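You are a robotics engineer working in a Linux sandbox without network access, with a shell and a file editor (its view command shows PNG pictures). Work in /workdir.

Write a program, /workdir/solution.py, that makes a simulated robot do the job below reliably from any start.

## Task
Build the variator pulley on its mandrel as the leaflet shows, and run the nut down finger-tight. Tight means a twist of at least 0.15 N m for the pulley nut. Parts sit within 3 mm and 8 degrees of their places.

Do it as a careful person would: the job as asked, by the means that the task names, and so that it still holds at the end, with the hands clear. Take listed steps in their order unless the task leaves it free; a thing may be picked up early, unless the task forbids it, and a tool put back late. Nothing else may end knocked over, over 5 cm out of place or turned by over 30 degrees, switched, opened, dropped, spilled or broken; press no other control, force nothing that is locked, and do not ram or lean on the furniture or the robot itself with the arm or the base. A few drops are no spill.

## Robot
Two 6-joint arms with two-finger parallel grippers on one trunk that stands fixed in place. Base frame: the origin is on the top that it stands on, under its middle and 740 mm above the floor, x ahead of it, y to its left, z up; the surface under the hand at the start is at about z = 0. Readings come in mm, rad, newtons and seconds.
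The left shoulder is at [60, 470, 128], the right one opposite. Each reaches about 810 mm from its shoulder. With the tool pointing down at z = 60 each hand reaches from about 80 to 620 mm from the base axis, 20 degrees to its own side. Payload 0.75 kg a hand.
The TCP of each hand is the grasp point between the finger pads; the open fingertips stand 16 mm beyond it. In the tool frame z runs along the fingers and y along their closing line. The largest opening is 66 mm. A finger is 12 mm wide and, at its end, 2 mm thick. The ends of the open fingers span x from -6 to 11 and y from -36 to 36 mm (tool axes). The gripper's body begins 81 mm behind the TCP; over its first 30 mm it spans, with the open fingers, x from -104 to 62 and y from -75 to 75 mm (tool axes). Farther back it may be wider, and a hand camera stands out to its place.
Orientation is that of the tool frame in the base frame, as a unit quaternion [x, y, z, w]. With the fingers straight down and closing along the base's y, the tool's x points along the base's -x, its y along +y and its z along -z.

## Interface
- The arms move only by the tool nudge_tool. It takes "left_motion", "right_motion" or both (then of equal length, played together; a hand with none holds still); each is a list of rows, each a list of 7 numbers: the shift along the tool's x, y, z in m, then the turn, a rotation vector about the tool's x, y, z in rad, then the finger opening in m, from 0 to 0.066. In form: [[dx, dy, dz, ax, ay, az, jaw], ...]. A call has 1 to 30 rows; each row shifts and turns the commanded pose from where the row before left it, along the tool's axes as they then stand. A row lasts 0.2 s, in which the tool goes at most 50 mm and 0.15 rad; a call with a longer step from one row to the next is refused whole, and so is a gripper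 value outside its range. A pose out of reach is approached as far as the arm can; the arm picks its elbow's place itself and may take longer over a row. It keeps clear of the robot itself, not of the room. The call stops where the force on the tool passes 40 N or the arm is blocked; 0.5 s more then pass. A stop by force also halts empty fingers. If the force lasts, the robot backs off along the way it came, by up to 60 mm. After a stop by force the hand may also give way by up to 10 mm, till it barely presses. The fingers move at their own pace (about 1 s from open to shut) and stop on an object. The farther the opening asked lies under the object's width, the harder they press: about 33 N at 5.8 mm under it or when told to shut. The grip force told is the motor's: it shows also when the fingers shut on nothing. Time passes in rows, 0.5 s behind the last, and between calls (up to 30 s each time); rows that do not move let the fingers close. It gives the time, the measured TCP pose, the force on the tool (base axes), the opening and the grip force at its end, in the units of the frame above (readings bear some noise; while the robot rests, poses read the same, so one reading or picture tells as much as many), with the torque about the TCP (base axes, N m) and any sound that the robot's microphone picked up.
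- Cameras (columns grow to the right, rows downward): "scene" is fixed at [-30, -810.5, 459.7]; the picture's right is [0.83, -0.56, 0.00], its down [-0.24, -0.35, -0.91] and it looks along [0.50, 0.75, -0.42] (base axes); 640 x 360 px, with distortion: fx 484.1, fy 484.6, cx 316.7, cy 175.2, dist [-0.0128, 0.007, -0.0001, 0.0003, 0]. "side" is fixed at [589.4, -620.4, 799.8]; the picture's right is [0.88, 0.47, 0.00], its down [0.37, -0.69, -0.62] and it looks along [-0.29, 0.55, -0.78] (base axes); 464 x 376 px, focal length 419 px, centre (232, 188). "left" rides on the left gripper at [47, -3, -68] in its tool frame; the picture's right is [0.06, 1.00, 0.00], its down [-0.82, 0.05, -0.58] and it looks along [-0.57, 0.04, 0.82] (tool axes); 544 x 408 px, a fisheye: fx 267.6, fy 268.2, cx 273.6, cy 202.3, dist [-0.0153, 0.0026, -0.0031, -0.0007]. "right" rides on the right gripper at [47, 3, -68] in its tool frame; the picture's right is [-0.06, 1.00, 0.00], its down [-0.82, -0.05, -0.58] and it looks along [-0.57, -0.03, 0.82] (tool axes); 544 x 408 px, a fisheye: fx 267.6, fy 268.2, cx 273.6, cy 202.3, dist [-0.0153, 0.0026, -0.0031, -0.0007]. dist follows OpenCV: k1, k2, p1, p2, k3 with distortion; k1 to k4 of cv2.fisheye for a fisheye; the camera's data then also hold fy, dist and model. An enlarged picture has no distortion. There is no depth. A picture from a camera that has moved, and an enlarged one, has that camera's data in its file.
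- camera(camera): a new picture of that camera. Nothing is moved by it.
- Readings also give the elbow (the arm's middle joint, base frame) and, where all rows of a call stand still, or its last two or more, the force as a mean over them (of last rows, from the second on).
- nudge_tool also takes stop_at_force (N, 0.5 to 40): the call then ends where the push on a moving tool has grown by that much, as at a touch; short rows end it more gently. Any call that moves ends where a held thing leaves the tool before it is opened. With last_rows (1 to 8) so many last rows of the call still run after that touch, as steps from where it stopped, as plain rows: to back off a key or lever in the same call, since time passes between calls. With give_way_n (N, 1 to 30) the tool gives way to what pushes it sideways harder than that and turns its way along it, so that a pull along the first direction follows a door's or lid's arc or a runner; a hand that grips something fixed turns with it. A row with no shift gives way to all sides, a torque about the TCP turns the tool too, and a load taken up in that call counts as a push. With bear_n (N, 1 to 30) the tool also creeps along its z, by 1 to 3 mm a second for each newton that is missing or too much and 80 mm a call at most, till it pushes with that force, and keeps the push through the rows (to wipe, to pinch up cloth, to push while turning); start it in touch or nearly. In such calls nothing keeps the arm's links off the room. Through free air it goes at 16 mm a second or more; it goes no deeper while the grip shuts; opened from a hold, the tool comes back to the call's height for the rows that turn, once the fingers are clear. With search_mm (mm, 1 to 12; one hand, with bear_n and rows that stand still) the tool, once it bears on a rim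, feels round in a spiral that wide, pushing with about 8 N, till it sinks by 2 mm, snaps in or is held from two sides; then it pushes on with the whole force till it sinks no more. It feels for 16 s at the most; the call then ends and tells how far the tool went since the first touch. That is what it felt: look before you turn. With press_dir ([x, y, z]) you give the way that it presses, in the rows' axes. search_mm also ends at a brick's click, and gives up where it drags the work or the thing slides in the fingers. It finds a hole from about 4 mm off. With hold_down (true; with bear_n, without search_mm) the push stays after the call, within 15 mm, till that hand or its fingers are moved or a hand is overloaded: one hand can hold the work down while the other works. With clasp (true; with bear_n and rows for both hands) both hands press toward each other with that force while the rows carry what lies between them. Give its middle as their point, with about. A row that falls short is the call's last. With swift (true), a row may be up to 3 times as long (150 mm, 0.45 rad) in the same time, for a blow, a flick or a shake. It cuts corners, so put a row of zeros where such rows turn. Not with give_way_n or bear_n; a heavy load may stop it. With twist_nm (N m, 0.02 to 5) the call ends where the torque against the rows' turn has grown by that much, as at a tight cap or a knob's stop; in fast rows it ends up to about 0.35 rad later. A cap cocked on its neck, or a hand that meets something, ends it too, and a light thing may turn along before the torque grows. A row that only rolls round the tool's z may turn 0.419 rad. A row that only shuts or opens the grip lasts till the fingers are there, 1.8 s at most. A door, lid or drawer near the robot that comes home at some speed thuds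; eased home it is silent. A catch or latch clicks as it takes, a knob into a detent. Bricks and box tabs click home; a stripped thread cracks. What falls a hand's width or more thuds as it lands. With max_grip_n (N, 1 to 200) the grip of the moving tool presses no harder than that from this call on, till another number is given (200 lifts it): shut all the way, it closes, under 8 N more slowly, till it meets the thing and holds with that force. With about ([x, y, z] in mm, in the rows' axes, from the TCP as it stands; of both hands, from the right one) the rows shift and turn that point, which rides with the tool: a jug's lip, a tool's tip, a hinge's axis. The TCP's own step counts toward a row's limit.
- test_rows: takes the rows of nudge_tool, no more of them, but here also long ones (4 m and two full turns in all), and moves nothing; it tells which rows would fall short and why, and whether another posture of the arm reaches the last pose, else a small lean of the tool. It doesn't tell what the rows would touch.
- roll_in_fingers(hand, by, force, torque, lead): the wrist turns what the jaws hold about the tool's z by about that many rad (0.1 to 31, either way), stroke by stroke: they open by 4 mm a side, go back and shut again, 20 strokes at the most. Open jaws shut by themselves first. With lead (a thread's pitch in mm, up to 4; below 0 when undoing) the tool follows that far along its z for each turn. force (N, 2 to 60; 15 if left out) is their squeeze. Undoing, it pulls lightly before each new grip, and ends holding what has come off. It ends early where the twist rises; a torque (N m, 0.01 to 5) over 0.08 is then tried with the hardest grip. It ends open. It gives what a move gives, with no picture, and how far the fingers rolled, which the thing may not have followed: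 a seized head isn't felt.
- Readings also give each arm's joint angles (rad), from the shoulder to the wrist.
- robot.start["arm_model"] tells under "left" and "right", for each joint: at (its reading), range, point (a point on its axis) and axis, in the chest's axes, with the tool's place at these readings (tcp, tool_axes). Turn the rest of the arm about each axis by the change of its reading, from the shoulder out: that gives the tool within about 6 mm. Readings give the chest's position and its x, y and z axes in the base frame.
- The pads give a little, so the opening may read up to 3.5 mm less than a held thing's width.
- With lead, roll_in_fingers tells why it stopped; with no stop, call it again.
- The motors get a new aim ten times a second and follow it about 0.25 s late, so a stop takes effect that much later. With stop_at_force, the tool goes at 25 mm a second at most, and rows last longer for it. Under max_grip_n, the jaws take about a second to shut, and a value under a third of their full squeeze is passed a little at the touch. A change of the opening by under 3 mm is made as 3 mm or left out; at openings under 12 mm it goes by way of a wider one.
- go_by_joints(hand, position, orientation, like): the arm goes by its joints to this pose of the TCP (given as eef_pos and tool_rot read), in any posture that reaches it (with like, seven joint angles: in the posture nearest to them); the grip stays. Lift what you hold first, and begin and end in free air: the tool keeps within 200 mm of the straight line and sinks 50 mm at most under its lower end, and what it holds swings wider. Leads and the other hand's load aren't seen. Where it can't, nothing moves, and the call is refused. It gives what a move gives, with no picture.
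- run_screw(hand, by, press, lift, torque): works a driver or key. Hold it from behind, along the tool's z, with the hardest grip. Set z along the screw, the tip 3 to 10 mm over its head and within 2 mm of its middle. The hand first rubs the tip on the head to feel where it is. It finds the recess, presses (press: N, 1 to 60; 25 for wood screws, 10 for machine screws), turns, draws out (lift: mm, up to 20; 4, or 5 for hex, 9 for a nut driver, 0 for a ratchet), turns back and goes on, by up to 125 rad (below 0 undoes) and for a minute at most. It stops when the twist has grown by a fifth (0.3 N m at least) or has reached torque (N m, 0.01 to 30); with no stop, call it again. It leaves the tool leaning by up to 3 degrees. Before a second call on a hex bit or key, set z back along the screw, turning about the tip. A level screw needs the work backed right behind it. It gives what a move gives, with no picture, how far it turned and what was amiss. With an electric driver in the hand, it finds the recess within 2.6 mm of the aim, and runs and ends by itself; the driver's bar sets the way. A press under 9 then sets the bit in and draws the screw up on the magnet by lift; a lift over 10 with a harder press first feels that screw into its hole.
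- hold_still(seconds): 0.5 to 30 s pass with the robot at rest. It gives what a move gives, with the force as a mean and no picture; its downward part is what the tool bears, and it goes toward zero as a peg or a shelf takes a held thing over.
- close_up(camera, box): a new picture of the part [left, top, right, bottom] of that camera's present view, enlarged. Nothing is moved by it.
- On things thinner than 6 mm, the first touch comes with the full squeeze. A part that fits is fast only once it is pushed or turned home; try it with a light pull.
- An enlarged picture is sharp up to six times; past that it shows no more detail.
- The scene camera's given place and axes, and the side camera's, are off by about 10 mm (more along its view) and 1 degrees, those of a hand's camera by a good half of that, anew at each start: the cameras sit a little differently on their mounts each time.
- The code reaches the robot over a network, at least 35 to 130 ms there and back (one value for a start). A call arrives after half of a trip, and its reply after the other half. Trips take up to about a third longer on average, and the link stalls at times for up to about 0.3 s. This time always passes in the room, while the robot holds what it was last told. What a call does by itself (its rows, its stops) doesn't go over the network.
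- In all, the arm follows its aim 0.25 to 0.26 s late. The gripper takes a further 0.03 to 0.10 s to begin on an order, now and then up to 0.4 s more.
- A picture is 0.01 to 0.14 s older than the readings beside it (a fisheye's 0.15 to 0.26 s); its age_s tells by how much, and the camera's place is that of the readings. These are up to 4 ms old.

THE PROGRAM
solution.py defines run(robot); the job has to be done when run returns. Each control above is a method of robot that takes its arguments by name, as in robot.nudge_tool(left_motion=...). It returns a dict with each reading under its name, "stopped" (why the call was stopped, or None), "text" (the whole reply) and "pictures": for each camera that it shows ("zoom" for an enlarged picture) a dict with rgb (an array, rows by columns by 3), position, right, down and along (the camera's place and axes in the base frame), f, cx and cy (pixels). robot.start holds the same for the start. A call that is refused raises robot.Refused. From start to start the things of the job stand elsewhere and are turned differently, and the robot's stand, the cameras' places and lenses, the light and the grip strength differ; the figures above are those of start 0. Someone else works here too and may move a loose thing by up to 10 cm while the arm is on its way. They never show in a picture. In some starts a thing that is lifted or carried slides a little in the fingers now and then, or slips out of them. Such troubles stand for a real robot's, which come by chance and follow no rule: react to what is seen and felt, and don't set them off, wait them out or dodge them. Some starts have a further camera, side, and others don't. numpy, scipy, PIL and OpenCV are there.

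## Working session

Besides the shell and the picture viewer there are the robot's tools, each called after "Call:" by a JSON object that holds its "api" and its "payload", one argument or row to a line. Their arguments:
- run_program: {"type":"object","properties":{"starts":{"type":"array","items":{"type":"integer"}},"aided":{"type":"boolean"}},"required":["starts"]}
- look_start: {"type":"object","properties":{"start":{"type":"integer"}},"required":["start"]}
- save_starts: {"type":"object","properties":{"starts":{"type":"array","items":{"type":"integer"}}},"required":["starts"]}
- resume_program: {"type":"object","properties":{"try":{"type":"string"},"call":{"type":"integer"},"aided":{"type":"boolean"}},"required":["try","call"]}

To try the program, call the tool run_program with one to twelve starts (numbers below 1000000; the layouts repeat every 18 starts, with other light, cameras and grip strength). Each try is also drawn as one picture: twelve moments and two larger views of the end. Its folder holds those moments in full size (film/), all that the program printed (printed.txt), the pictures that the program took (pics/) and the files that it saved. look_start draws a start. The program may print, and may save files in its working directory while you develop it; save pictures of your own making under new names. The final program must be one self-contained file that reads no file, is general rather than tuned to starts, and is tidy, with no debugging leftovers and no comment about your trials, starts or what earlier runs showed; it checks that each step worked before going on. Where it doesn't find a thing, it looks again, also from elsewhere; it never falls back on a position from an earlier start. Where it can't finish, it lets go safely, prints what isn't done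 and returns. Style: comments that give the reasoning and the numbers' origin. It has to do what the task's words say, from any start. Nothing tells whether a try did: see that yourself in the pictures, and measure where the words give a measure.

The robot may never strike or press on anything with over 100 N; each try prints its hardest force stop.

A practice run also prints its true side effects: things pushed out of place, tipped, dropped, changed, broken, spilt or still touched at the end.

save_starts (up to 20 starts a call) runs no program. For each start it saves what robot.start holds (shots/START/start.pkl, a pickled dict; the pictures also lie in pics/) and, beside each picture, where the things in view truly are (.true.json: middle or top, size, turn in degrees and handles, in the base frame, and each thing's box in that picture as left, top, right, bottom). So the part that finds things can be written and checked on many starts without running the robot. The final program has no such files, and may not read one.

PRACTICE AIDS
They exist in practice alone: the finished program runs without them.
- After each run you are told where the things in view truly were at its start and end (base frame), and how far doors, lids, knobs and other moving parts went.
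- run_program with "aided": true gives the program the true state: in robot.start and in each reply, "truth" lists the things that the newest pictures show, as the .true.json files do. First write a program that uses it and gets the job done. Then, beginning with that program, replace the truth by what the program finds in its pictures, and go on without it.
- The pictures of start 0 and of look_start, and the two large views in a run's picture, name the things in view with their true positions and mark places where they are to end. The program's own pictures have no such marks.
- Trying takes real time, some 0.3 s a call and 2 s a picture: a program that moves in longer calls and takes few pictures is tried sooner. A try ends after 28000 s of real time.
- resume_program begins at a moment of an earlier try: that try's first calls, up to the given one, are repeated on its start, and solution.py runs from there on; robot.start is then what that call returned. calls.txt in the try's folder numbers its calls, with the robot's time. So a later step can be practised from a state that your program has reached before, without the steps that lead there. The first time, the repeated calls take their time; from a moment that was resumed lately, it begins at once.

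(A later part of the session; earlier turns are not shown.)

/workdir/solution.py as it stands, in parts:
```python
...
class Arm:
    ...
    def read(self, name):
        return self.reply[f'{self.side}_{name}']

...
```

```bash
cd /workdir && ls && ls src && wc -l src/*.py && cat mk.sh && cat show.sh && grep -n "# DBG" src/*.py | wc -l
```

```text
a1.py
a2.py
arm.pkl
c1.py
c5.py
dev.py
e.py
e1.py
e2.py
e3.py
e4.py
ed.py
g1.py
l1.py
m2.py
m3.py
m4.py
m5.py
m6.py
mk.sh
mock.py
mont.py
old
out.txt
p1.py
p2.py
p3.py
p4.py
pics
room.pkl
runs
s1.py
s2.py
s3.py
s4.py
s5.py
shots
show.sh
solution.py
src
start0
states
t.py
t1.py
t2.py
t3.py
t4.py
t5.py
t6.py
t7.py
t8.py
t9.py
tr.py
v
v1.py
v2.py
v3.py
v4.py
v5.py
x1.py
x10.py
x2.py
x3.py
x4.py
x5.py
x6.py
x7.py
x8.py
x9.py
y1.py
z1.py
z2.py
a_geom.py
b_view.py
c_parts.py
d_kin.py
e_arm.py
f_room.py
g_hand.py
h_calibrate.py
i_chart.py
j_lookout.py
k_stack.py
l_plan.py
m_nut.py
n_job.py
   216 src/a_geom.py
   232 src/b_view.py
   272 src/c_parts.py
    88 src/d_kin.py
    93 src/e_arm.py
   126 src/f_room.py
   261 src/g_hand.py
    63 src/h_calibrate.py
   125 src/i_chart.py
   192 src/j_lookout.py
   142 src/k_stack.py
   176 src/l_plan.py
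    98 src/m_nut.py
   340 src/n_job.py
  2424 total
#!/bin/bash
cd /workdir; cat src/[a-y]_*.py "$@" > solution.py
#!/bin/bash
# summary of a run: setbacks and endings
for d in /workdir/runs/$1_start*; do echo "$(basename $d): $(grep -h 'SETBACK\|DONE\|INJECT\|turn.* back' $d/out.txt | cut -c1-90 | uniq -c | sed 's/  */ /g; s/SETBACK //' | tr '\n' ';')"; done
43
```

```bash
cd /workdir && cat x1.py && cat src/a_geom.py src/b_view.py src/c_parts.py
```

```text
import pickle,time,sys
np.set_printoptions(precision=3,suppress=True,linewidth=200)
OUT=open('out.txt','w'); KEPT=[0]
def say(*a): print(*a,file=OUT,flush=True)
def keep(name,view,items):
    im=cv2.resize(view.rgb,None,fx=1.5,fy=1.5,interpolation=cv2.INTER_CUBIC); raw=im.copy()
    for k,(shape,T) in enumerate(items):
        hid=np.concatenate([NOTHING]+[apply(t,s.triangles) for s,t in items if s is not shape])
        for u in (view.pixels(view.edge_samples(shape,T,hid)[0])+.5)*1.5-.5: cv2.circle(im,(int(round(u[0])),int(round(u[1]))),1,[(0,255,255),(255,0,255)][k%2],-1)
    KEPT[0]+=1; cv2.imwrite('k%03d_%s.jpg'%(KEPT[0],name),im[...,::-1]); print('    [k%03d]'%KEPT[0],file=OUT)
DUMPED=[0]
def dump(name,view,stack,part):
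    DUMPED[0]+=1
    pickle.dump(dict(jpg=cv2.imencode('.png',view.rgb)[1],lens=view.lens.__dict__,camera=view.camera,table=view.table,blockers=view.blockers,frame=stack.frame,
        members=[(p.kind.name,p.in_frame,p is part) for p in sorted(stack.room.built(),key=lambda p:SEATS.index(p.seat))]),open('d%03d_%s.pkl'%(DUMPED[0],name),'wb'))
ARMLOG=[]
def dump_hold(view,hand,kind,tips,expected):
    DUMPED[0]+=1
    pickle.dump(dict(jpg=cv2.imencode('.png',view.rgb)[1],lens=view.lens.__dict__,camera=view.camera,table=view.table,blockers=view.blockers,kind=kind.name,tips=tips,expected=expected,tool=hand.tool,grip=hand.grip,part=id(hand.load)),open('d%03d_hold.pkl'%DUMPED[0],'wb'))
import collections
import contextlib
import functools
import itertools
import math

import cv2
import numpy as np
from scipy import ndimage
from scipy.optimize import least_squares
from scipy.spatial.transform import Rotation

DEG = math.pi / 180
X, Y, Z = np.eye(3)
inv = np.linalg.inv


# --------------------------------------------------------------------------
# Poses are 4x4 matrices; lengths are in mm.
# --------------------------------------------------------------------------

def rot(vector):
    return cv2.Rodrigues(np.asarray(vector, float))[0]


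def rotvec(matrix):
    m = matrix
    sine = np.array([m[2, 1] - m[1, 2], m[0, 2] - m[2, 0], m[1, 0] - m[0, 1]]) / 2
    cosine, size = (m[0, 0] + m[1, 1] + m[2, 2] - 1) / 2, math.sqrt(sine @ sine)
    if cosine < -0.99:
        return Rotation.from_matrix(m[:3, :3]).as_rotvec()
    return sine * (math.atan2(size, cosine) / size if size > 1e-12 else 1.0)


def spin(axis, angles):
    """Rotation matrices round one axis by an angle or an array of them."""
    x, y, z = axis
    cross = np.array([[0, -z, y], [z, 0, -x], [-y, x, 0]])
    angles = np.asarray(angles)[..., None, None]
    return np.eye(3) + np.sin(angles) * cross + (1 - np.cos(angles)) * (cross @ cross)


def pose(position=(0, 0, 0), rotation=np.eye(3)):
    """A pose, or a stack of them if positions or rotations come as stacks."""
    out = np.zeros(np.broadcast_shapes(np.shape(position)[:-1], np.shape(rotation)[:-2]) + (4, 4))
    out[..., :3, :3], out[..., :3, 3], out[..., 3, 3] = rotation, position, 1
    return out


def turned(vector, about=(0, 0, 0)):
    """The pose that turns by a rotation vector round a point."""
    rotation = rot(vector)
    return pose(about - rotation @ about, rotation)


def upright(position, yaw=0.0):
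    return pose(position, spin(Z, yaw))


def raised(p, height):
    return pose(Z * height) @ p


def apply(p, points):
    return np.asarray(points, float) @ p[:3, :3].T + p[:3, 3]


def unit(v):
    v = np.asarray(v, float)
    return v / (np.linalg.norm(v, axis=-1, keepdims=True) + 1e-12)


def norm(v):
    return float(np.linalg.norm(v))


def wrap(angle, period=2 * math.pi):
    return (angle + period / 2) % period - period / 2


def heading(v):
    return math.atan2(v[1], v[0])


def polar(radius, angle, z=0.0):
    return np.array([radius * math.cos(angle), radius * math.sin(angle), z])


def angle_between(a, b):
    return math.acos(np.clip(unit(a) @ unit(b), -1, 1))


def swing(a, b):
    """Rotation vector of the shortest turn from direction a to direction b."""
    return unit(np.cross(a, b)) * angle_between(a, b)


def difference(a, b):
    """Shift and turn, in the outer axes, that lead from pose b to pose a."""
    return np.r_[a[:3, 3] - b[:3, 3], rotvec(a[:3, :3] @ b[:3, :3].T)]


def displaced(p, step):
    return pose(p[:3, 3] + step[:3], rot(step[3:]) @ p[:3, :3])


# --------------------------------------------------------------------------
# Shapes: triangles that hide things, and edges that show in a picture.
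# --------------------------------------------------------------------------

NOTHING = np.zeros((0, 3, 3))


class Shape:
    def __init__(self):
        self.triangles = NOTHING
        self.points = np.zeros((0, 3))
        self.tangents = np.zeros((0, 3))
        self.cylinders = []

    def line(self, a, b, step=1.0):
        a, b = np.asarray(a, float), np.asarray(b, float)
        count = max(1, round(norm(b - a) / step))
        share = (np.arange(count)[:, None] + 0.5) / count
        return self._edge(a + share * (b - a), np.tile(unit(b - a), (count, 1)))

    def outline(self, corners, step=1.0):
        for a, b in zip(corners, np.roll(corners, -1, axis=0)):
            self.line(a, b, step)
        return self

    def circle(self, radius, z, step=1.0, start=0.0, end=2 * math.pi):
        count = max(3, round((end - start) * radius / step))
        a = start + (end - start) * (np.arange(count) + 0.5) / count
        return self._edge(np.c_[radius * np.cos(a), radius * np.sin(a), np.full(count, z)],
                          np.c_[-np.sin(a), np.cos(a), np.zeros(count)])

    def flanks(self, radius, low, high, step=1.0):
        """The two outline edges of a cylinder round z; they depend on the view."""
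        self.cylinders.append((radius, np.arange(low + step / 2, high, step)))
        return self

    def lathe(self, profile, sides=24):
        """Surface of revolution round z through the (radius, z) points."""
        a = np.arange(sides) * 2 * math.pi / sides
        rings = [np.c_[r * np.cos(a), r * np.sin(a), np.full(sides, z)] for r, z in profile]
        for lower, upper in zip(rings, rings[1:]):
            self._band(lower, upper)
        return self

    def block(self, lower, upper):
        """Solid between two convex polygons with matching corners."""
        lower, upper = np.asarray(lower, float), np.asarray(upper, float)
        self._band(lower, upper)
        for cap in (lower, upper):
            self._faces([cap[[0, i, i + 1]] for i in range(1, len(cap) - 1)])
        return self

    def box(self, low, high):
        (x0, y0, z0), (x1, y1, z1) = low, high
        return self.block(rectangle(x0, x1, y0, y1, z0), rectangle(x0, x1, y0, y1, z1))

    def add(self, other, placement, edges=True):
        self._faces(apply(placement, other.triangles))
        if not edges:
            return self
        if placement[2, 2] > 0.999 and norm(placement[:2, 3]) < 0.5:
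            self.cylinders += [(radius, heights + placement[2, 3]) for radius, heights in other.cylinders]
        return self._edge(apply(placement, other.points), other.tangents @ placement[:3, :3].T)

    def samples(self, eye):
        """Edge points and their directions for an eye given in the shape's own frame."""
        points, tangents = [self.points], [self.tangents]
        reach = math.hypot(eye[0], eye[1])
        for radius, heights in self.cylinders:
            if reach > 1.5 * radius:
                for side in (-1, 1):
                    foot = polar(radius, heading(eye) + side * math.acos(radius / reach))
                    points.append(foot + heights[:, None] * Z)
                    tangents.append(np.tile(Z, (len(heights), 1)))
        return np.vstack(points), np.vstack(tangents)

    def _edge(self, points, tangents):
        self.points = np.vstack([self.points, points])
        self.tangents = np.vstack([self.tangents, tangents])
        return self

    def _faces(self, triangles):
        self.triangles = np.concatenate([self.triangles, np.reshape(triangles, (-1, 3, 3))])

    def _band(self, lower, upper):
        lower_next, upper_next = np.roll(lower, -1, axis=0), np.roll(upper, -1, axis=0)
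        self._faces(np.stack([lower, lower_next, upper_next], axis=1))
        self._faces(np.stack([lower, upper_next, upper], axis=1))


def rectangle(x0, x1, y0, y1, z):
    return np.array([[x0, y0, z], [x1, y0, z], [x1, y1, z], [x0, y1, z]], float)


def hexagon(radius, z):
    return np.array([polar(radius, i * 60 * DEG, z) for i in range(6)])


def first_hit(eye, rays, triangles):
    """Distance along each unit ray to the nearest triangle (inf where there is none)."""
    if not len(triangles) or not len(rays):
        return np.full(len(rays), np.inf)
    a, b, c = np.moveaxis(triangles - eye, 1, 0)
    walls = [np.cross(a, b), np.cross(b, c), np.cross(c, a)]
    volume = np.einsum('ij,ij->i', a, walls[1])
    u, v, w = (np.float32(rays) @ np.float32(wall.T * np.sign(volume)) for wall in walls)
    ray, face = np.nonzero((u > 0) & (v > 0) & (w > 0))
    out = np.full(len(rays), np.inf)
    np.minimum.at(out, ray, np.abs(volume[face]) / (u[ray, face] + v[ray, face] + w[ray, face]))
    return out


# --------------------------------------------------------------------------
# Pictures, and fitting a shape's edges to them.
# --------------------------------------------------------------------------

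EDGE_FLOOR = 0.16   # colour step (root of 8-bit values, over 2 px) that stands out of the grain


class Lens:
    """Projection of one picture, in the camera's own frame."""

    def __init__(self, picture):
        self.focal = np.array([picture['f'], picture.get('fy', picture['f'])], float)
        self.centre = np.array([picture['cx'], picture['cy']], float) - 0.5
        self.model, self.dist = picture.get('model'), picture.get('dist')
        self.size = np.array(picture['rgb'].shape[1::-1])

    def _radius(self, angle):
        """Distance from the picture's centre, in focal lengths, of a ray so far off the axis."""
        if self.model == 'fisheye':
            return angle * np.polyval([*self.dist[::-1], 1], angle ** 2)
        r = np.tan(np.minimum(angle, 1.5))
        return r * np.polyval([self.dist[1], self.dist[0], 1], r ** 2) if self.model else r

    def pixels(self, points):
        side = np.linalg.norm(points[..., :2], axis=-1, keepdims=True) + 1e-9
        radius = self._radius(np.arctan2(side, points[..., 2:]))
        return points[..., :2] / side * radius * self.focal + self.centre

    def rays(self, pixels):
        flat = (pixels - self.centre) / self.focal
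        angles = np.linspace(0, 1.4, 1400)
        angle = np.interp(np.linalg.norm(flat, axis=-1, keepdims=True), self._radius(angles), angles)
        return np.concatenate([unit(flat) * np.sin(angle), np.cos(angle)], axis=-1)

    def shows(self, pixels, margin=2):
        inside = np.all((pixels >= margin) & (pixels <= self.size - 1 - margin), axis=-1)
        if self.model == 'fisheye':  # the image circle ends 1.07 focal lengths out
            inside &= np.linalg.norm((pixels - self.centre) / self.focal, axis=-1) < 1.03
        return inside


def stated_pose(picture):
    u, _, vt = np.linalg.svd(np.column_stack([picture[k] for k in ('right', 'down', 'along')]))
    return pose(picture['position'], u @ vt)


def lookup(image, pixels):
    """Bilinear values of an image at an (n, m, 2) array of pixel places."""
    return cv2.remap(image, np.float32(pixels), None, cv2.INTER_LINEAR, borderMode=cv2.BORDER_REPLICATE)


class View:
    """A picture with its lens, the camera's pose, and the tints in which that camera shows the table."""

    def __init__(self, picture, camera, table):
        self.lens, self.camera, self.table, self.rgb = Lens(picture), camera, table, picture['rgb']
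        # The square root evens out contrast between lit and shaded places.
        self.tone = cv2.GaussianBlur(np.sqrt(np.float32(self.rgb) + 4), (0, 0), 0.8)
        self.blockers, self.maps = NOTHING, {}

    @property
    def eye(self):
        return self.camera[:3, 3]

    def pixels(self, points):
        return self.lens.pixels(apply(inv(self.camera), points))

    def rays(self, pixels):
        return self.lens.rays(np.asarray(pixels, float)) @ self.camera[:3, :3].T

    def on_level(self, pixels, z):
        rays = self.rays(pixels)
        return self.eye + rays * (z - self.eye[2]) / np.minimum(rays[..., 2:], -1e-3)

    def scale(self, point):
        """Pixels per mm at a point, across the line of sight."""
        across = unit(np.cross(point - self.eye, self.camera[:3, 1]))
        return norm(self.pixels(point + across) - self.pixels(point))

    def sees(self, points, triangles, slack=0.7):
        """Which points lie in the picture with nothing in front of them."""
        seen = self.lens.shows(self.pixels(points))
        offsets = points[seen] - self.eye
        hit = first_hit(self.eye, unit(offsets), np.concatenate([triangles, self.blockers]))
        seen[seen] = hit > np.linalg.norm(offsets, axis=1) - slack
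        return seen

    def tints(self, pixels):
        """How pale (short of green), how warm and how bright places are. Against the table, the light's cast drops out."""
        red, green, blue = np.moveaxis(np.log(lookup(self.tone, pixels) ** 2 + 2), -1, 0)
        return np.stack([(red + blue) / 2 - green, red - blue, green], axis=-1) - self.table

    def coloured(self, kind, placement, hiding=NOTHING):
        """The share of a part's visible surface that has the colour it should."""
        corners = self.pixels(apply(placement, kind.corners))
        grid = np.stack(np.meshgrid(*np.linspace(corners.min(axis=0), corners.max(axis=0), 24).T), axis=-1)
        rays = self.rays(grid.reshape(-1, 2))
        own = first_hit(self.eye, rays, apply(placement, kind.shape.triangles))
        seen = (own < first_hit(self.eye, rays, np.concatenate([hiding, self.blockers]))) & self.lens.shows(grid).ravel()
        # In the hand's shadow, brightness counts against the rest of the picture.
        shade = min(np.median(np.log(self.tone[::8, ::8, 1] ** 2 + 2)) - self.table[2], 0)
        tints = self.tints(grid).reshape(-1, 3)[seen] - Z * shade
        return np.sum(np.all((tints > kind.colour[0]) & (tints < kind.colour[1]), axis=1)) / max(len(tints), 30)

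    def edge_samples(self, shape, placement, hiding=NOTHING, most=1500):
        """The shape's visible edge points and their directions."""
        points, tangents = shape.samples(apply(inv(placement), self.eye))
        chosen = slice(None, None, math.ceil(len(points) / most))
        points, tangents = apply(placement, points[chosen]), tangents[chosen] @ placement[:3, :3].T
        seen = self.sees(points, np.concatenate([apply(placement, shape.triangles), hiding]))
        seen &= np.abs(np.sum(unit(points - self.eye) * tangents, axis=1)) < 0.985
        return points[seen], tangents[seen]

    def edge_normals(self, points, tangents):
        """Pixel places of edge points, and the unit normals of the edges there."""
< truncated lines 355-468 >
...nk, 2 * shrink, 4, 3, 2)))
    return sorted(fits, key=lambda fit: -fit.support)


# --------------------------------------------------------------------------
# The things, as measured from enlarged pictures. A part has z along its axis
# (or up, as it is built in) and its origin at the middle of its foot.
# --------------------------------------------------------------------------

SEAT_Z = 44.4          # top of the fixed face's cone, on which the bush stands
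TIP_Z = 101.9          # end of the mandrel's thread
BUSH_HEIGHT = 33.0
PLATE_HEIGHT = 10.6
WASHER_HEIGHT = 3.0
TRAY_Z, BAR_Y = 8.0, -64.0     # a tray's thickness; the place of the bar across the narrow one
RIB_TOP = 38.0         # above the sliding face's foot, like its rim
TIP = pose((3.3, 0, 16), rot(Y * 4.05 * DEG))   # middle of the fingers' ends, and their lean, in the tool


def post_shape():
    """The round part of the mandrel: the fixed face, the shaft and its thread."""
    shape = Shape().lathe([(0, 29.3), (56, 29.3), (56, 32.2), (40, 36.2), (6.85, SEAT_Z)], 32)
    shape.lathe([(6.85, SEAT_Z), (6.85, 86.6), (5.95, 87.6), (5.95, 100.4), (4.9, TIP_Z), (0, TIP_Z)], 16)
    shape.circle(56, 32.2, 2.5).circle(56, 29.3, 5).circle(6.85, SEAT_Z).circle(4.9, TIP_Z, 0.6)
    return shape.flanks(6.85, 46, 86).flanks(5.95, 89, 100, 0.7)


def bolt_shape(z):
    return Shape().block(hexagon(4.2, z), hexagon(4.2, z + 3.5)).outline(hexagon(4.2, z + 3.5), 1.4)


def mandrel_shape():
    """The whole mandrel. Its blue base has edges only, because parts may stand on it."""
    shape = post_shape()
    for sx, sy in itertools.product((-1, 1), repeat=2):
        shape.add(bolt_shape(10), upright((sx * 53, sy * 63, 0), 90 * DEG))
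    for side in (-1, 1):
        shape.line((side * 64.6, -62, 9.3), (side * 64.6, 62, 9.3), 3)
        shape.line((-52, side * 74.8, 9.3), (52, side * 74.8, 9.3), 3)
    return shape


def bush_shape():
    h = BUSH_HEIGHT
    shape = Shape().lathe([(7.05, 0), (9.2, 0), (10, 0.9), (10, h - 0.9), (9.2, h), (7.05, h), (7.05, 0)])
    for rim, end in ((0.9, 0), (h - 0.9, h)):
        shape.circle(10, rim, 0.7).circle(9.2, end, 0.7).circle(7.05, end, 0.5)
    return shape.flanks(10, 1, h - 1, 0.5)


def face_shape():
    """The sliding face, with a rib on x and the roller channels at 30, 90, ... degrees."""
    shape = Shape().lathe([(14, 0), (56, 10), (56, 12.6), (48, 12.6), (48, RIB_TOP), (44.6, RIB_TOP),
                           (44.6, 18.2), (17.6, 12)], 36)
    shape.lathe([(17.6, 12), (17.6, 24.2), (14, 24.2), (14, 31.2), (11.2, 31.2), (10.16, 30.2), (10.16, 0), (14, 0)])
    shape.circle(56, 12.6, 3).circle(48, RIB_TOP, 2).circle(44.6, RIB_TOP, 2)
    shape.circle(14, 31.2).circle(11.2, 31.2).circle(17.6, 24.2, 2).circle(14, 24.2, 2)

    def wedge(channel, z):
        half = (43.3 - 2 * channel) * math.tan(30 * DEG)
        return np.array([(2 * channel, 0, z), (43.3, -half, z), (43.3, half, z)])

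    wall = Shape().block(wedge(7.62, 12), wedge(7.62, 21.2)).block(wedge(8.62, 21.2), wedge(8.62, 22.2))
    point, left, right = wedge(8.62, 22.2)
    wall.line(point, left, 1.5).line(point, right, 1.5)
    rib = Shape().box((36.4, -2, 22.2), (44.6, 2, 36.1))
    rib.block(rectangle(36.4, 44.6, -2, 2, 36.1), rectangle(36.4, 44.6, -1.07, 1.07, RIB_TOP))
    rib.line((36.4, -1.07, RIB_TOP), (36.4, 1.07, RIB_TOP), 0.4)
    for side in (-1, 1):
        rib.line((36.4, side * 2, 36.1), (44.6, side * 2, 36.1), 0.7)
        rib.line((36.4, side * 1.07, RIB_TOP), (44.6, side * 1.07, RIB_TOP), 0.7)
        rib.line((36.4, side * 2, 22.2), (36.4, side * 2, 36.1), 0.7)
    for i in range(6):
        shape.add(wall, turned(Z * i * 60 * DEG))
    for i in range(3):
        shape.add(rib, turned(Z * i * 120 * DEG))
    return shape


def plate_shape():
    """The ramp plate, with a notch on x."""
    radius, thick, half, bottom = 43.7, 2.5, 5.73, 31.2
    gap, mouth = math.asin(half / radius), math.sqrt(radius ** 2 - half ** 2)
    sector = np.array([polar(radius, a) for a in np.linspace(gap, 120 * DEG - gap, 10)]
                      + [polar(9, 90 * DEG - 9.5 * DEG), polar(9, 30 * DEG + 9.5 * DEG)])
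    third = Shape().block(sector, sector + Z * thick).box((7.15, -half, 0), (bottom, half, thick))
    third.circle(radius, thick, 1.5, gap, 120 * DEG - gap).circle(radius, 0, 3, gap, 120 * DEG - gap)
    for z in (0, thick):
        third.line((bottom, -half, z), (bottom, half, z), 0.7)
        for side in (-1, 1):
            third.line((bottom, side * half, z), (mouth, side * half, z), 0.7)
    pad = Shape().box((17.5, -5.1, thick), (38.7, 5.1, 3.9)).outline(rectangle(17.5, 38.7, -5.1, 5.1, 3.9), 3)
    shape = Shape().lathe([(12, 0), (12, PLATE_HEIGHT), (7.15, PLATE_HEIGHT), (7.15, 0)])
    for i in range(3):
        shape.add(third, turned(Z * i * 120 * DEG))
    for i in range(6):
        shape.add(pad, turned(Z * (30 + i * 60) * DEG))
    return shape.circle(12, PLATE_HEIGHT, 0.7).circle(7.15, PLATE_HEIGHT, 0.5).circle(12, thick)


def roller_shape():
    """A roller, with its origin in its middle."""
    shape = Shape().lathe([(0, -7), (8.2, -7), (9, -6.2), (9, 6.2), (8.2, 7), (0, 7)], 20).flanks(9, -6, 6, 0.35)
    for end in (-1, 1):
        shape.circle(9, end * 6.2, 0.7).circle(8.2, end * 7, 0.7).circle(6.6, end * 7.1).circle(3, end * 7.1)
    return shape


def guide_shape():
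    """A slide guide: a head 11 x 16 on two legs, with the slot for the rib open toward x."""
    shape = Shape().box((-5.5, -8, 13), (5.5, 8, 20)).box((-5.5, -8, 10), (-1.5, 8, 13))
    shape.box((-5.5, -5.1, 1.9), (-1.5, 5.1, 10)).box((-5.5, -4.1, 0), (-1.5, 4.1, 1.9))
    shape.outline(rectangle(-5.5, 5.5, -8, 8, 20), 0.5)
    edges = [((-5.5, -4.1, 0), (-5.5, 4.1, 0)), ((-1.5, -8, 20), (-1.5, 8, 20))]     # a seam shows on its top
    for s in (-1, 1):
        shape.box((-1.5, s * 2.28, 10), (5.5, s * 8, 13)).box((-1.5, s * 2.28, 1.9), (5.5, s * 5.1, 10))
        edges += [((-5.5, s * 8, 10), (5.5, s * 8, 10)), ((-5.5, s * 4.1, 0), (5.5, s * 4.1, 0)),
                  ((5.5, s * 2.28, 1.9), (5.5, s * 2.28, 13)), ((5.5, s * 2.28, 13), (5.5, 0, 13))]
        for x in (-5.5, 5.5):
            edges += [((x, s * 8, 10), (x, s * 8, 20)), ((x, s * 8, 10), (x, s * 5.1, 10)),
                      ((x, s * 5.1, 10), (x, s * 5.1, 1.9)), ((x, s * 5.1, 1.9), (x, s * 4.1, 0))]
    for a, b in edges:
        shape.line(a, b, 0.5)
    return shape


def washer_shape():
    h = WASHER_HEIGHT
    shape = Shape().lathe([(6.35, 0.45), (6.8, 0), (15, 0), (15, h), (6.8, h), (6.35, h - 0.45), (6.35, 0.45)])
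    for side, bore in ((0, 0.45), (h, h - 0.45)):
        shape.circle(15, side, 0.6).circle(6.8, side, 1.5).circle(6.35, bore, 0.6)
    return shape


def nut_shape():
    """The flange nut, with corners on x and flats 19 mm apart across y."""
    shape = Shape().lathe([(6.14, 14), (6.14, 0), (12.5, 0), (12.5, 2.1), (9.5, 2.1)])
    shape.block(hexagon(10.95, 2.1), hexagon(10.95, 13.9)).outline(hexagon(10.6, 14), 0.5)
    for corner in hexagon(10.95, 0):
        shape.line(corner + Z * 2.1, corner + Z * 13.5, 0.7)
    shape.outline(hexagon(10.95, 2.1)).circle(12.5, 2.1, 0.7).circle(12.5, 0, 0.7)
    return shape.circle(6.14, 14, 0.5).circle(6.14, 0, 0.5)


def tray_shape():
    """The narrow tray: a board with three pockets, and a bar with a peg that is meant for the washer."""
    shape = Shape()
    boxes = [((-25, -107.5, 0), (25, 107.5, TRAY_Z), 3), ((-16, BAR_Y - 4, TRAY_Z), (16, BAR_Y + 4, 16), 1)]
    for y in (-14, 28, 70):
        boxes.append(((-8.8, y - 9.3, TRAY_Z), (8.8, y + 9.3, 12.3), 1))
        shape.outline(rectangle(-6.35, 6.35, y - 6.85, y + 6.85, 12.3))
    for low, high, step in boxes:
        shape.box(low, high)
        for z in (low[2], high[2]):
            shape.outline(rectangle(low[0], high[0], low[1], high[1], z), step)
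    for side in (-1, 1):
        shape.add(bolt_shape(TRAY_Z), upright((side * 18, -side * 100.5, 0), 90 * DEG))
    return shape.add(Shape().lathe([(5.2, 16), (5.2, 18.4), (0, 18.4)]).circle(5.2, 18.4), pose(Y * BAR_Y))


def leaflet_shape():
    """The leaflet: an A3 sheet that leans back on a prop, with its origin in the middle of its foot."""
    shape = Shape()
    for low in np.arange(0, 1, 0.04):
        shape.block(rectangle(145 * low + 0.5, 193, -211, 211, 267 * low),
                    rectangle(145 * (low + 0.04) + 0.5, 193, -211, 211, 267 * (low + 0.04)))
    return shape.outline(np.array([(0, -211, 0), (0, 211, 0), (145, 211, 267), (145, -211, 267)]), 6)


def finger_ring(opening, side, back):
    """Corners of a finger's cross-section so far behind its end. The pads part a little toward the hand."""
    half, inner = 5.05 + 0.28 * back, opening / 2 - 0.14 + 0.1 * back
    return apply(TIP, rectangle(-half, half, side * inner, side * (inner + 1.6 + 0.354 * back), -back))


def fingers_shape(opening):
    shape = Shape()
    for side in (-1, 1):
        end, middle = finger_ring(opening, side, 0), finger_ring(opening, side, 45)
        shape.block(end, finger_ring(opening, side, 70)).outline(end, 0.4)
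        for a, b in zip(end, middle):
            shape.line(a, b)
        window = finger_ring(opening, side, 17.7)[:2].mean(axis=0)   # point of the opening in the pad
        for share in (0.285, 0.715):
            shape.line(window, middle[0] + (middle[1] - middle[0]) * share)
    return shape


def grips(point, width, tilts, closings=(Y,), deeper=0.0, floor=-np.inf):
    """Tool poses in a part's frame, each with the width that it holds.

    The fingers come from the part's top, tilted by so many degrees round the closing line.
    Their ends meet the point, or go a little deeper, but keep their corners above the floor.
    """
    turns = [spin(closing, tilt * DEG) @ np.column_stack([np.cross(closing, -Z), closing, -Z])
             for closing in closings for tilt in tilts]
    tools = [pose(point, turn) @ pose(Z * deeper - TIP[:3, 3]) for turn in turns]
    return [(raised(tool, max(floor - apply(tool, finger_ring(width, 1, 0))[:, 2].min(), 0)), width) for tool in tools]


# Pale, warm and bright. Wood is warm by 0.4 and the mandrel's base by -0.45; steel mirrors the table.
METAL = (-0.1, -0.28, -9), (0.28, 0.28, 9)
PLASTIC = (0.03, -0.28, -0.1), (0.28, 0.28, 9)
YELLOW = (-0.3, 0.2, -9), (0.06, 9, 9)
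SCARLET = (0.3, 0.5, -9), (9, 9, 9)


class Kind:
    """What is known of one sort of part.

    colour: the least and the most of the tints that it shows.
    rests: the directions in the part that can point up when it lies still; the first is as built in.
    order: in how many turns round its z it looks the same (0 if it is round).
    ends: whether it is the same with its ends swapped.
    steady: how many of the rests, from the first on, it can be set down in.
    final: how many of the holds, from the first on, it can be built in with.
    spare: by how many mm the fingers open wider than it, where they have room.
    """

    def __init__(self, name, count, shape, rests, order, holds=(), colour=METAL, ends=False, steady=None, final=None, spare=8):
        self.name, self.count, self.shape, self.order, self.colour, self.ends = name, count, shape, order, colour, ends
        self.rests, self.steady, self.final, self.spare = unit(rests), steady or len(rests), final or len(holds), spare
        self.grips, self.widths = np.array([g for g, _ in holds]), np.array([w for _, w in holds])
        self.corners = np.unique(shape.triangles.reshape(-1, 3).round(2), axis=0)
        self.middle = Z * (self.corners[:, 2].min() + self.corners[:, 2].max()) / 2
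        self.radius = float(np.linalg.norm(self.corners - self.middle, axis=1).max())
        self.symmetries = upright((0, 0, 0), np.linspace(0, 2 * math.pi, order or 24, endpoint=False))
        if ends:
            self.symmetries = np.concatenate([self.symmetries, self.symmetries @ turned(Y * math.pi, self.middle)])

    def resting(self, up, place, step):
        """The unlike poses, step apart in yaw, with that direction up and the middle over a place on the ground."""
        if abs(up[2]) > 0.999:
            period = 2 * math.pi / self.order if self.order else step
        else:
            period = math.pi if self.ends and not up[2] else 2 * math.pi
        tipped = rot(swing(up, Z)) if up[2] > -0.999 else rot(Y * math.pi)
        height = -((self.corners - self.middle) @ tipped[2]).min()
        turns = spin(Z, np.arange(0, period - 1e-6, step)) @ tipped
        return pose(place + Z * height - turns @ self.middle, turns)

    def equivalent(self, placement, like):
        """Of the poses that look the same as this one, the one that is turned most like another."""
        same = max(placement @ self.symmetries, key=lambda p: np.sum(p[:3, :3] * like[:3, :3]))
        return same if self.order else pose(same[:3, 3], rot(swing(like[:3, 2], same[:3, 2])) @ like[:3, :3])

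    def mismatch(self, a, b):
        """How far apart two poses of such a part are: mm at its middle, and degrees."""
        return norm(apply(a, self.middle) - apply(b, self.middle)), norm(difference(self.equivalent(a, b), b)[3:]) / DEG


ROUND_HUB = [polar(1, i * 15 * DEG) for i in range(8)]     # a third of a turn is all that differs
ALL_ROUND = range(-180, 180, 10)
# The fingers' ends go as deep as they can, since a part may slide in them. On the sliding face
# they open so little that they come to stand on the step round its hub.
BUSH = Kind('steel bush', 1, bush_shape(), [Z, X], 0, grips(Z * 22, 20, range(-56, 57, 7)), ends=True)
FACE = Kind('sliding face', 1, face_shape(), [Z], 3, grips(Z * 24.5, 28, range(-24, 25, 6), ROUND_HUB, floor=24.2), spare=5)
ROLLER = Kind('roller', 6, roller_shape(), [X, Z], 0, colour=SCARLET, ends=True,
              holds=[(pose(X * 2.5, np.column_stack([-Y, Z, -X])) @ pose(-TIP[:3, 3]), 14)]
              + grips(0 * Z, 18, range(-90, 91, 10), deeper=2), final=1)
PLATE = Kind('ramp plate', 1, plate_shape(), [Z], 3, grips(Z * 4.6, 24, range(-30, 31, 6), ROUND_HUB, floor=3.4))
GUIDE = Kind('slide guide', 3, guide_shape(), [Z, X, -X, Y, -Y, (0, 1, 0.36), (0, -1, 0.36), -Z], 1,
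             grips(Z * 14.5, 16, ALL_ROUND, (Y, -Y)) + grips(Z * 14.5, 11, ALL_ROUND, (X, -X)), PLASTIC, steady=5)
WASHER = Kind('washer', 1, washer_shape(), [Z, (0.18, 0, 1)], 0, grips(-0.3 * Z, 30, range(-16, 9, 6), floor=-0.7),
              YELLOW, ends=True, steady=1)
# The nut goes on by its flats. Corners and flange serve to set it upright.
NUT = Kind('nut', 1, nut_shape(), [Z, (0, 1, -0.21), -Z], 6,
           grips(Z * 6.5, 19, (0, -8, 8, -16, 16, -30, 30, -45, 45), floor=4.5) + grips(Z * 8, 21.9, range(-60, 61, 10), (X,))
           + grips(Z * 1, 25, range(120, 241, 10), (X,), deeper=2), final=5)
KINDS = [BUSH, FACE, ROLLER, PLATE, GUIDE, WASHER, NUT]     # in the leaflet's order
MANDREL = Kind('mandrel', 1, mandrel_shape(), [Z], 2)
TRAY = Kind('tray', 1, tray_shape(), [Z], 1)
LEAFLET = Kind('leaflet', 1, leaflet_shape(), [Z], 1)
POST = post_shape()
```

```bash
cd /workdir && ./mk.sh x1.py && python -c "import ast;ast.parse(open('solution.py').read())" && echo ok
```

```text
ok
```

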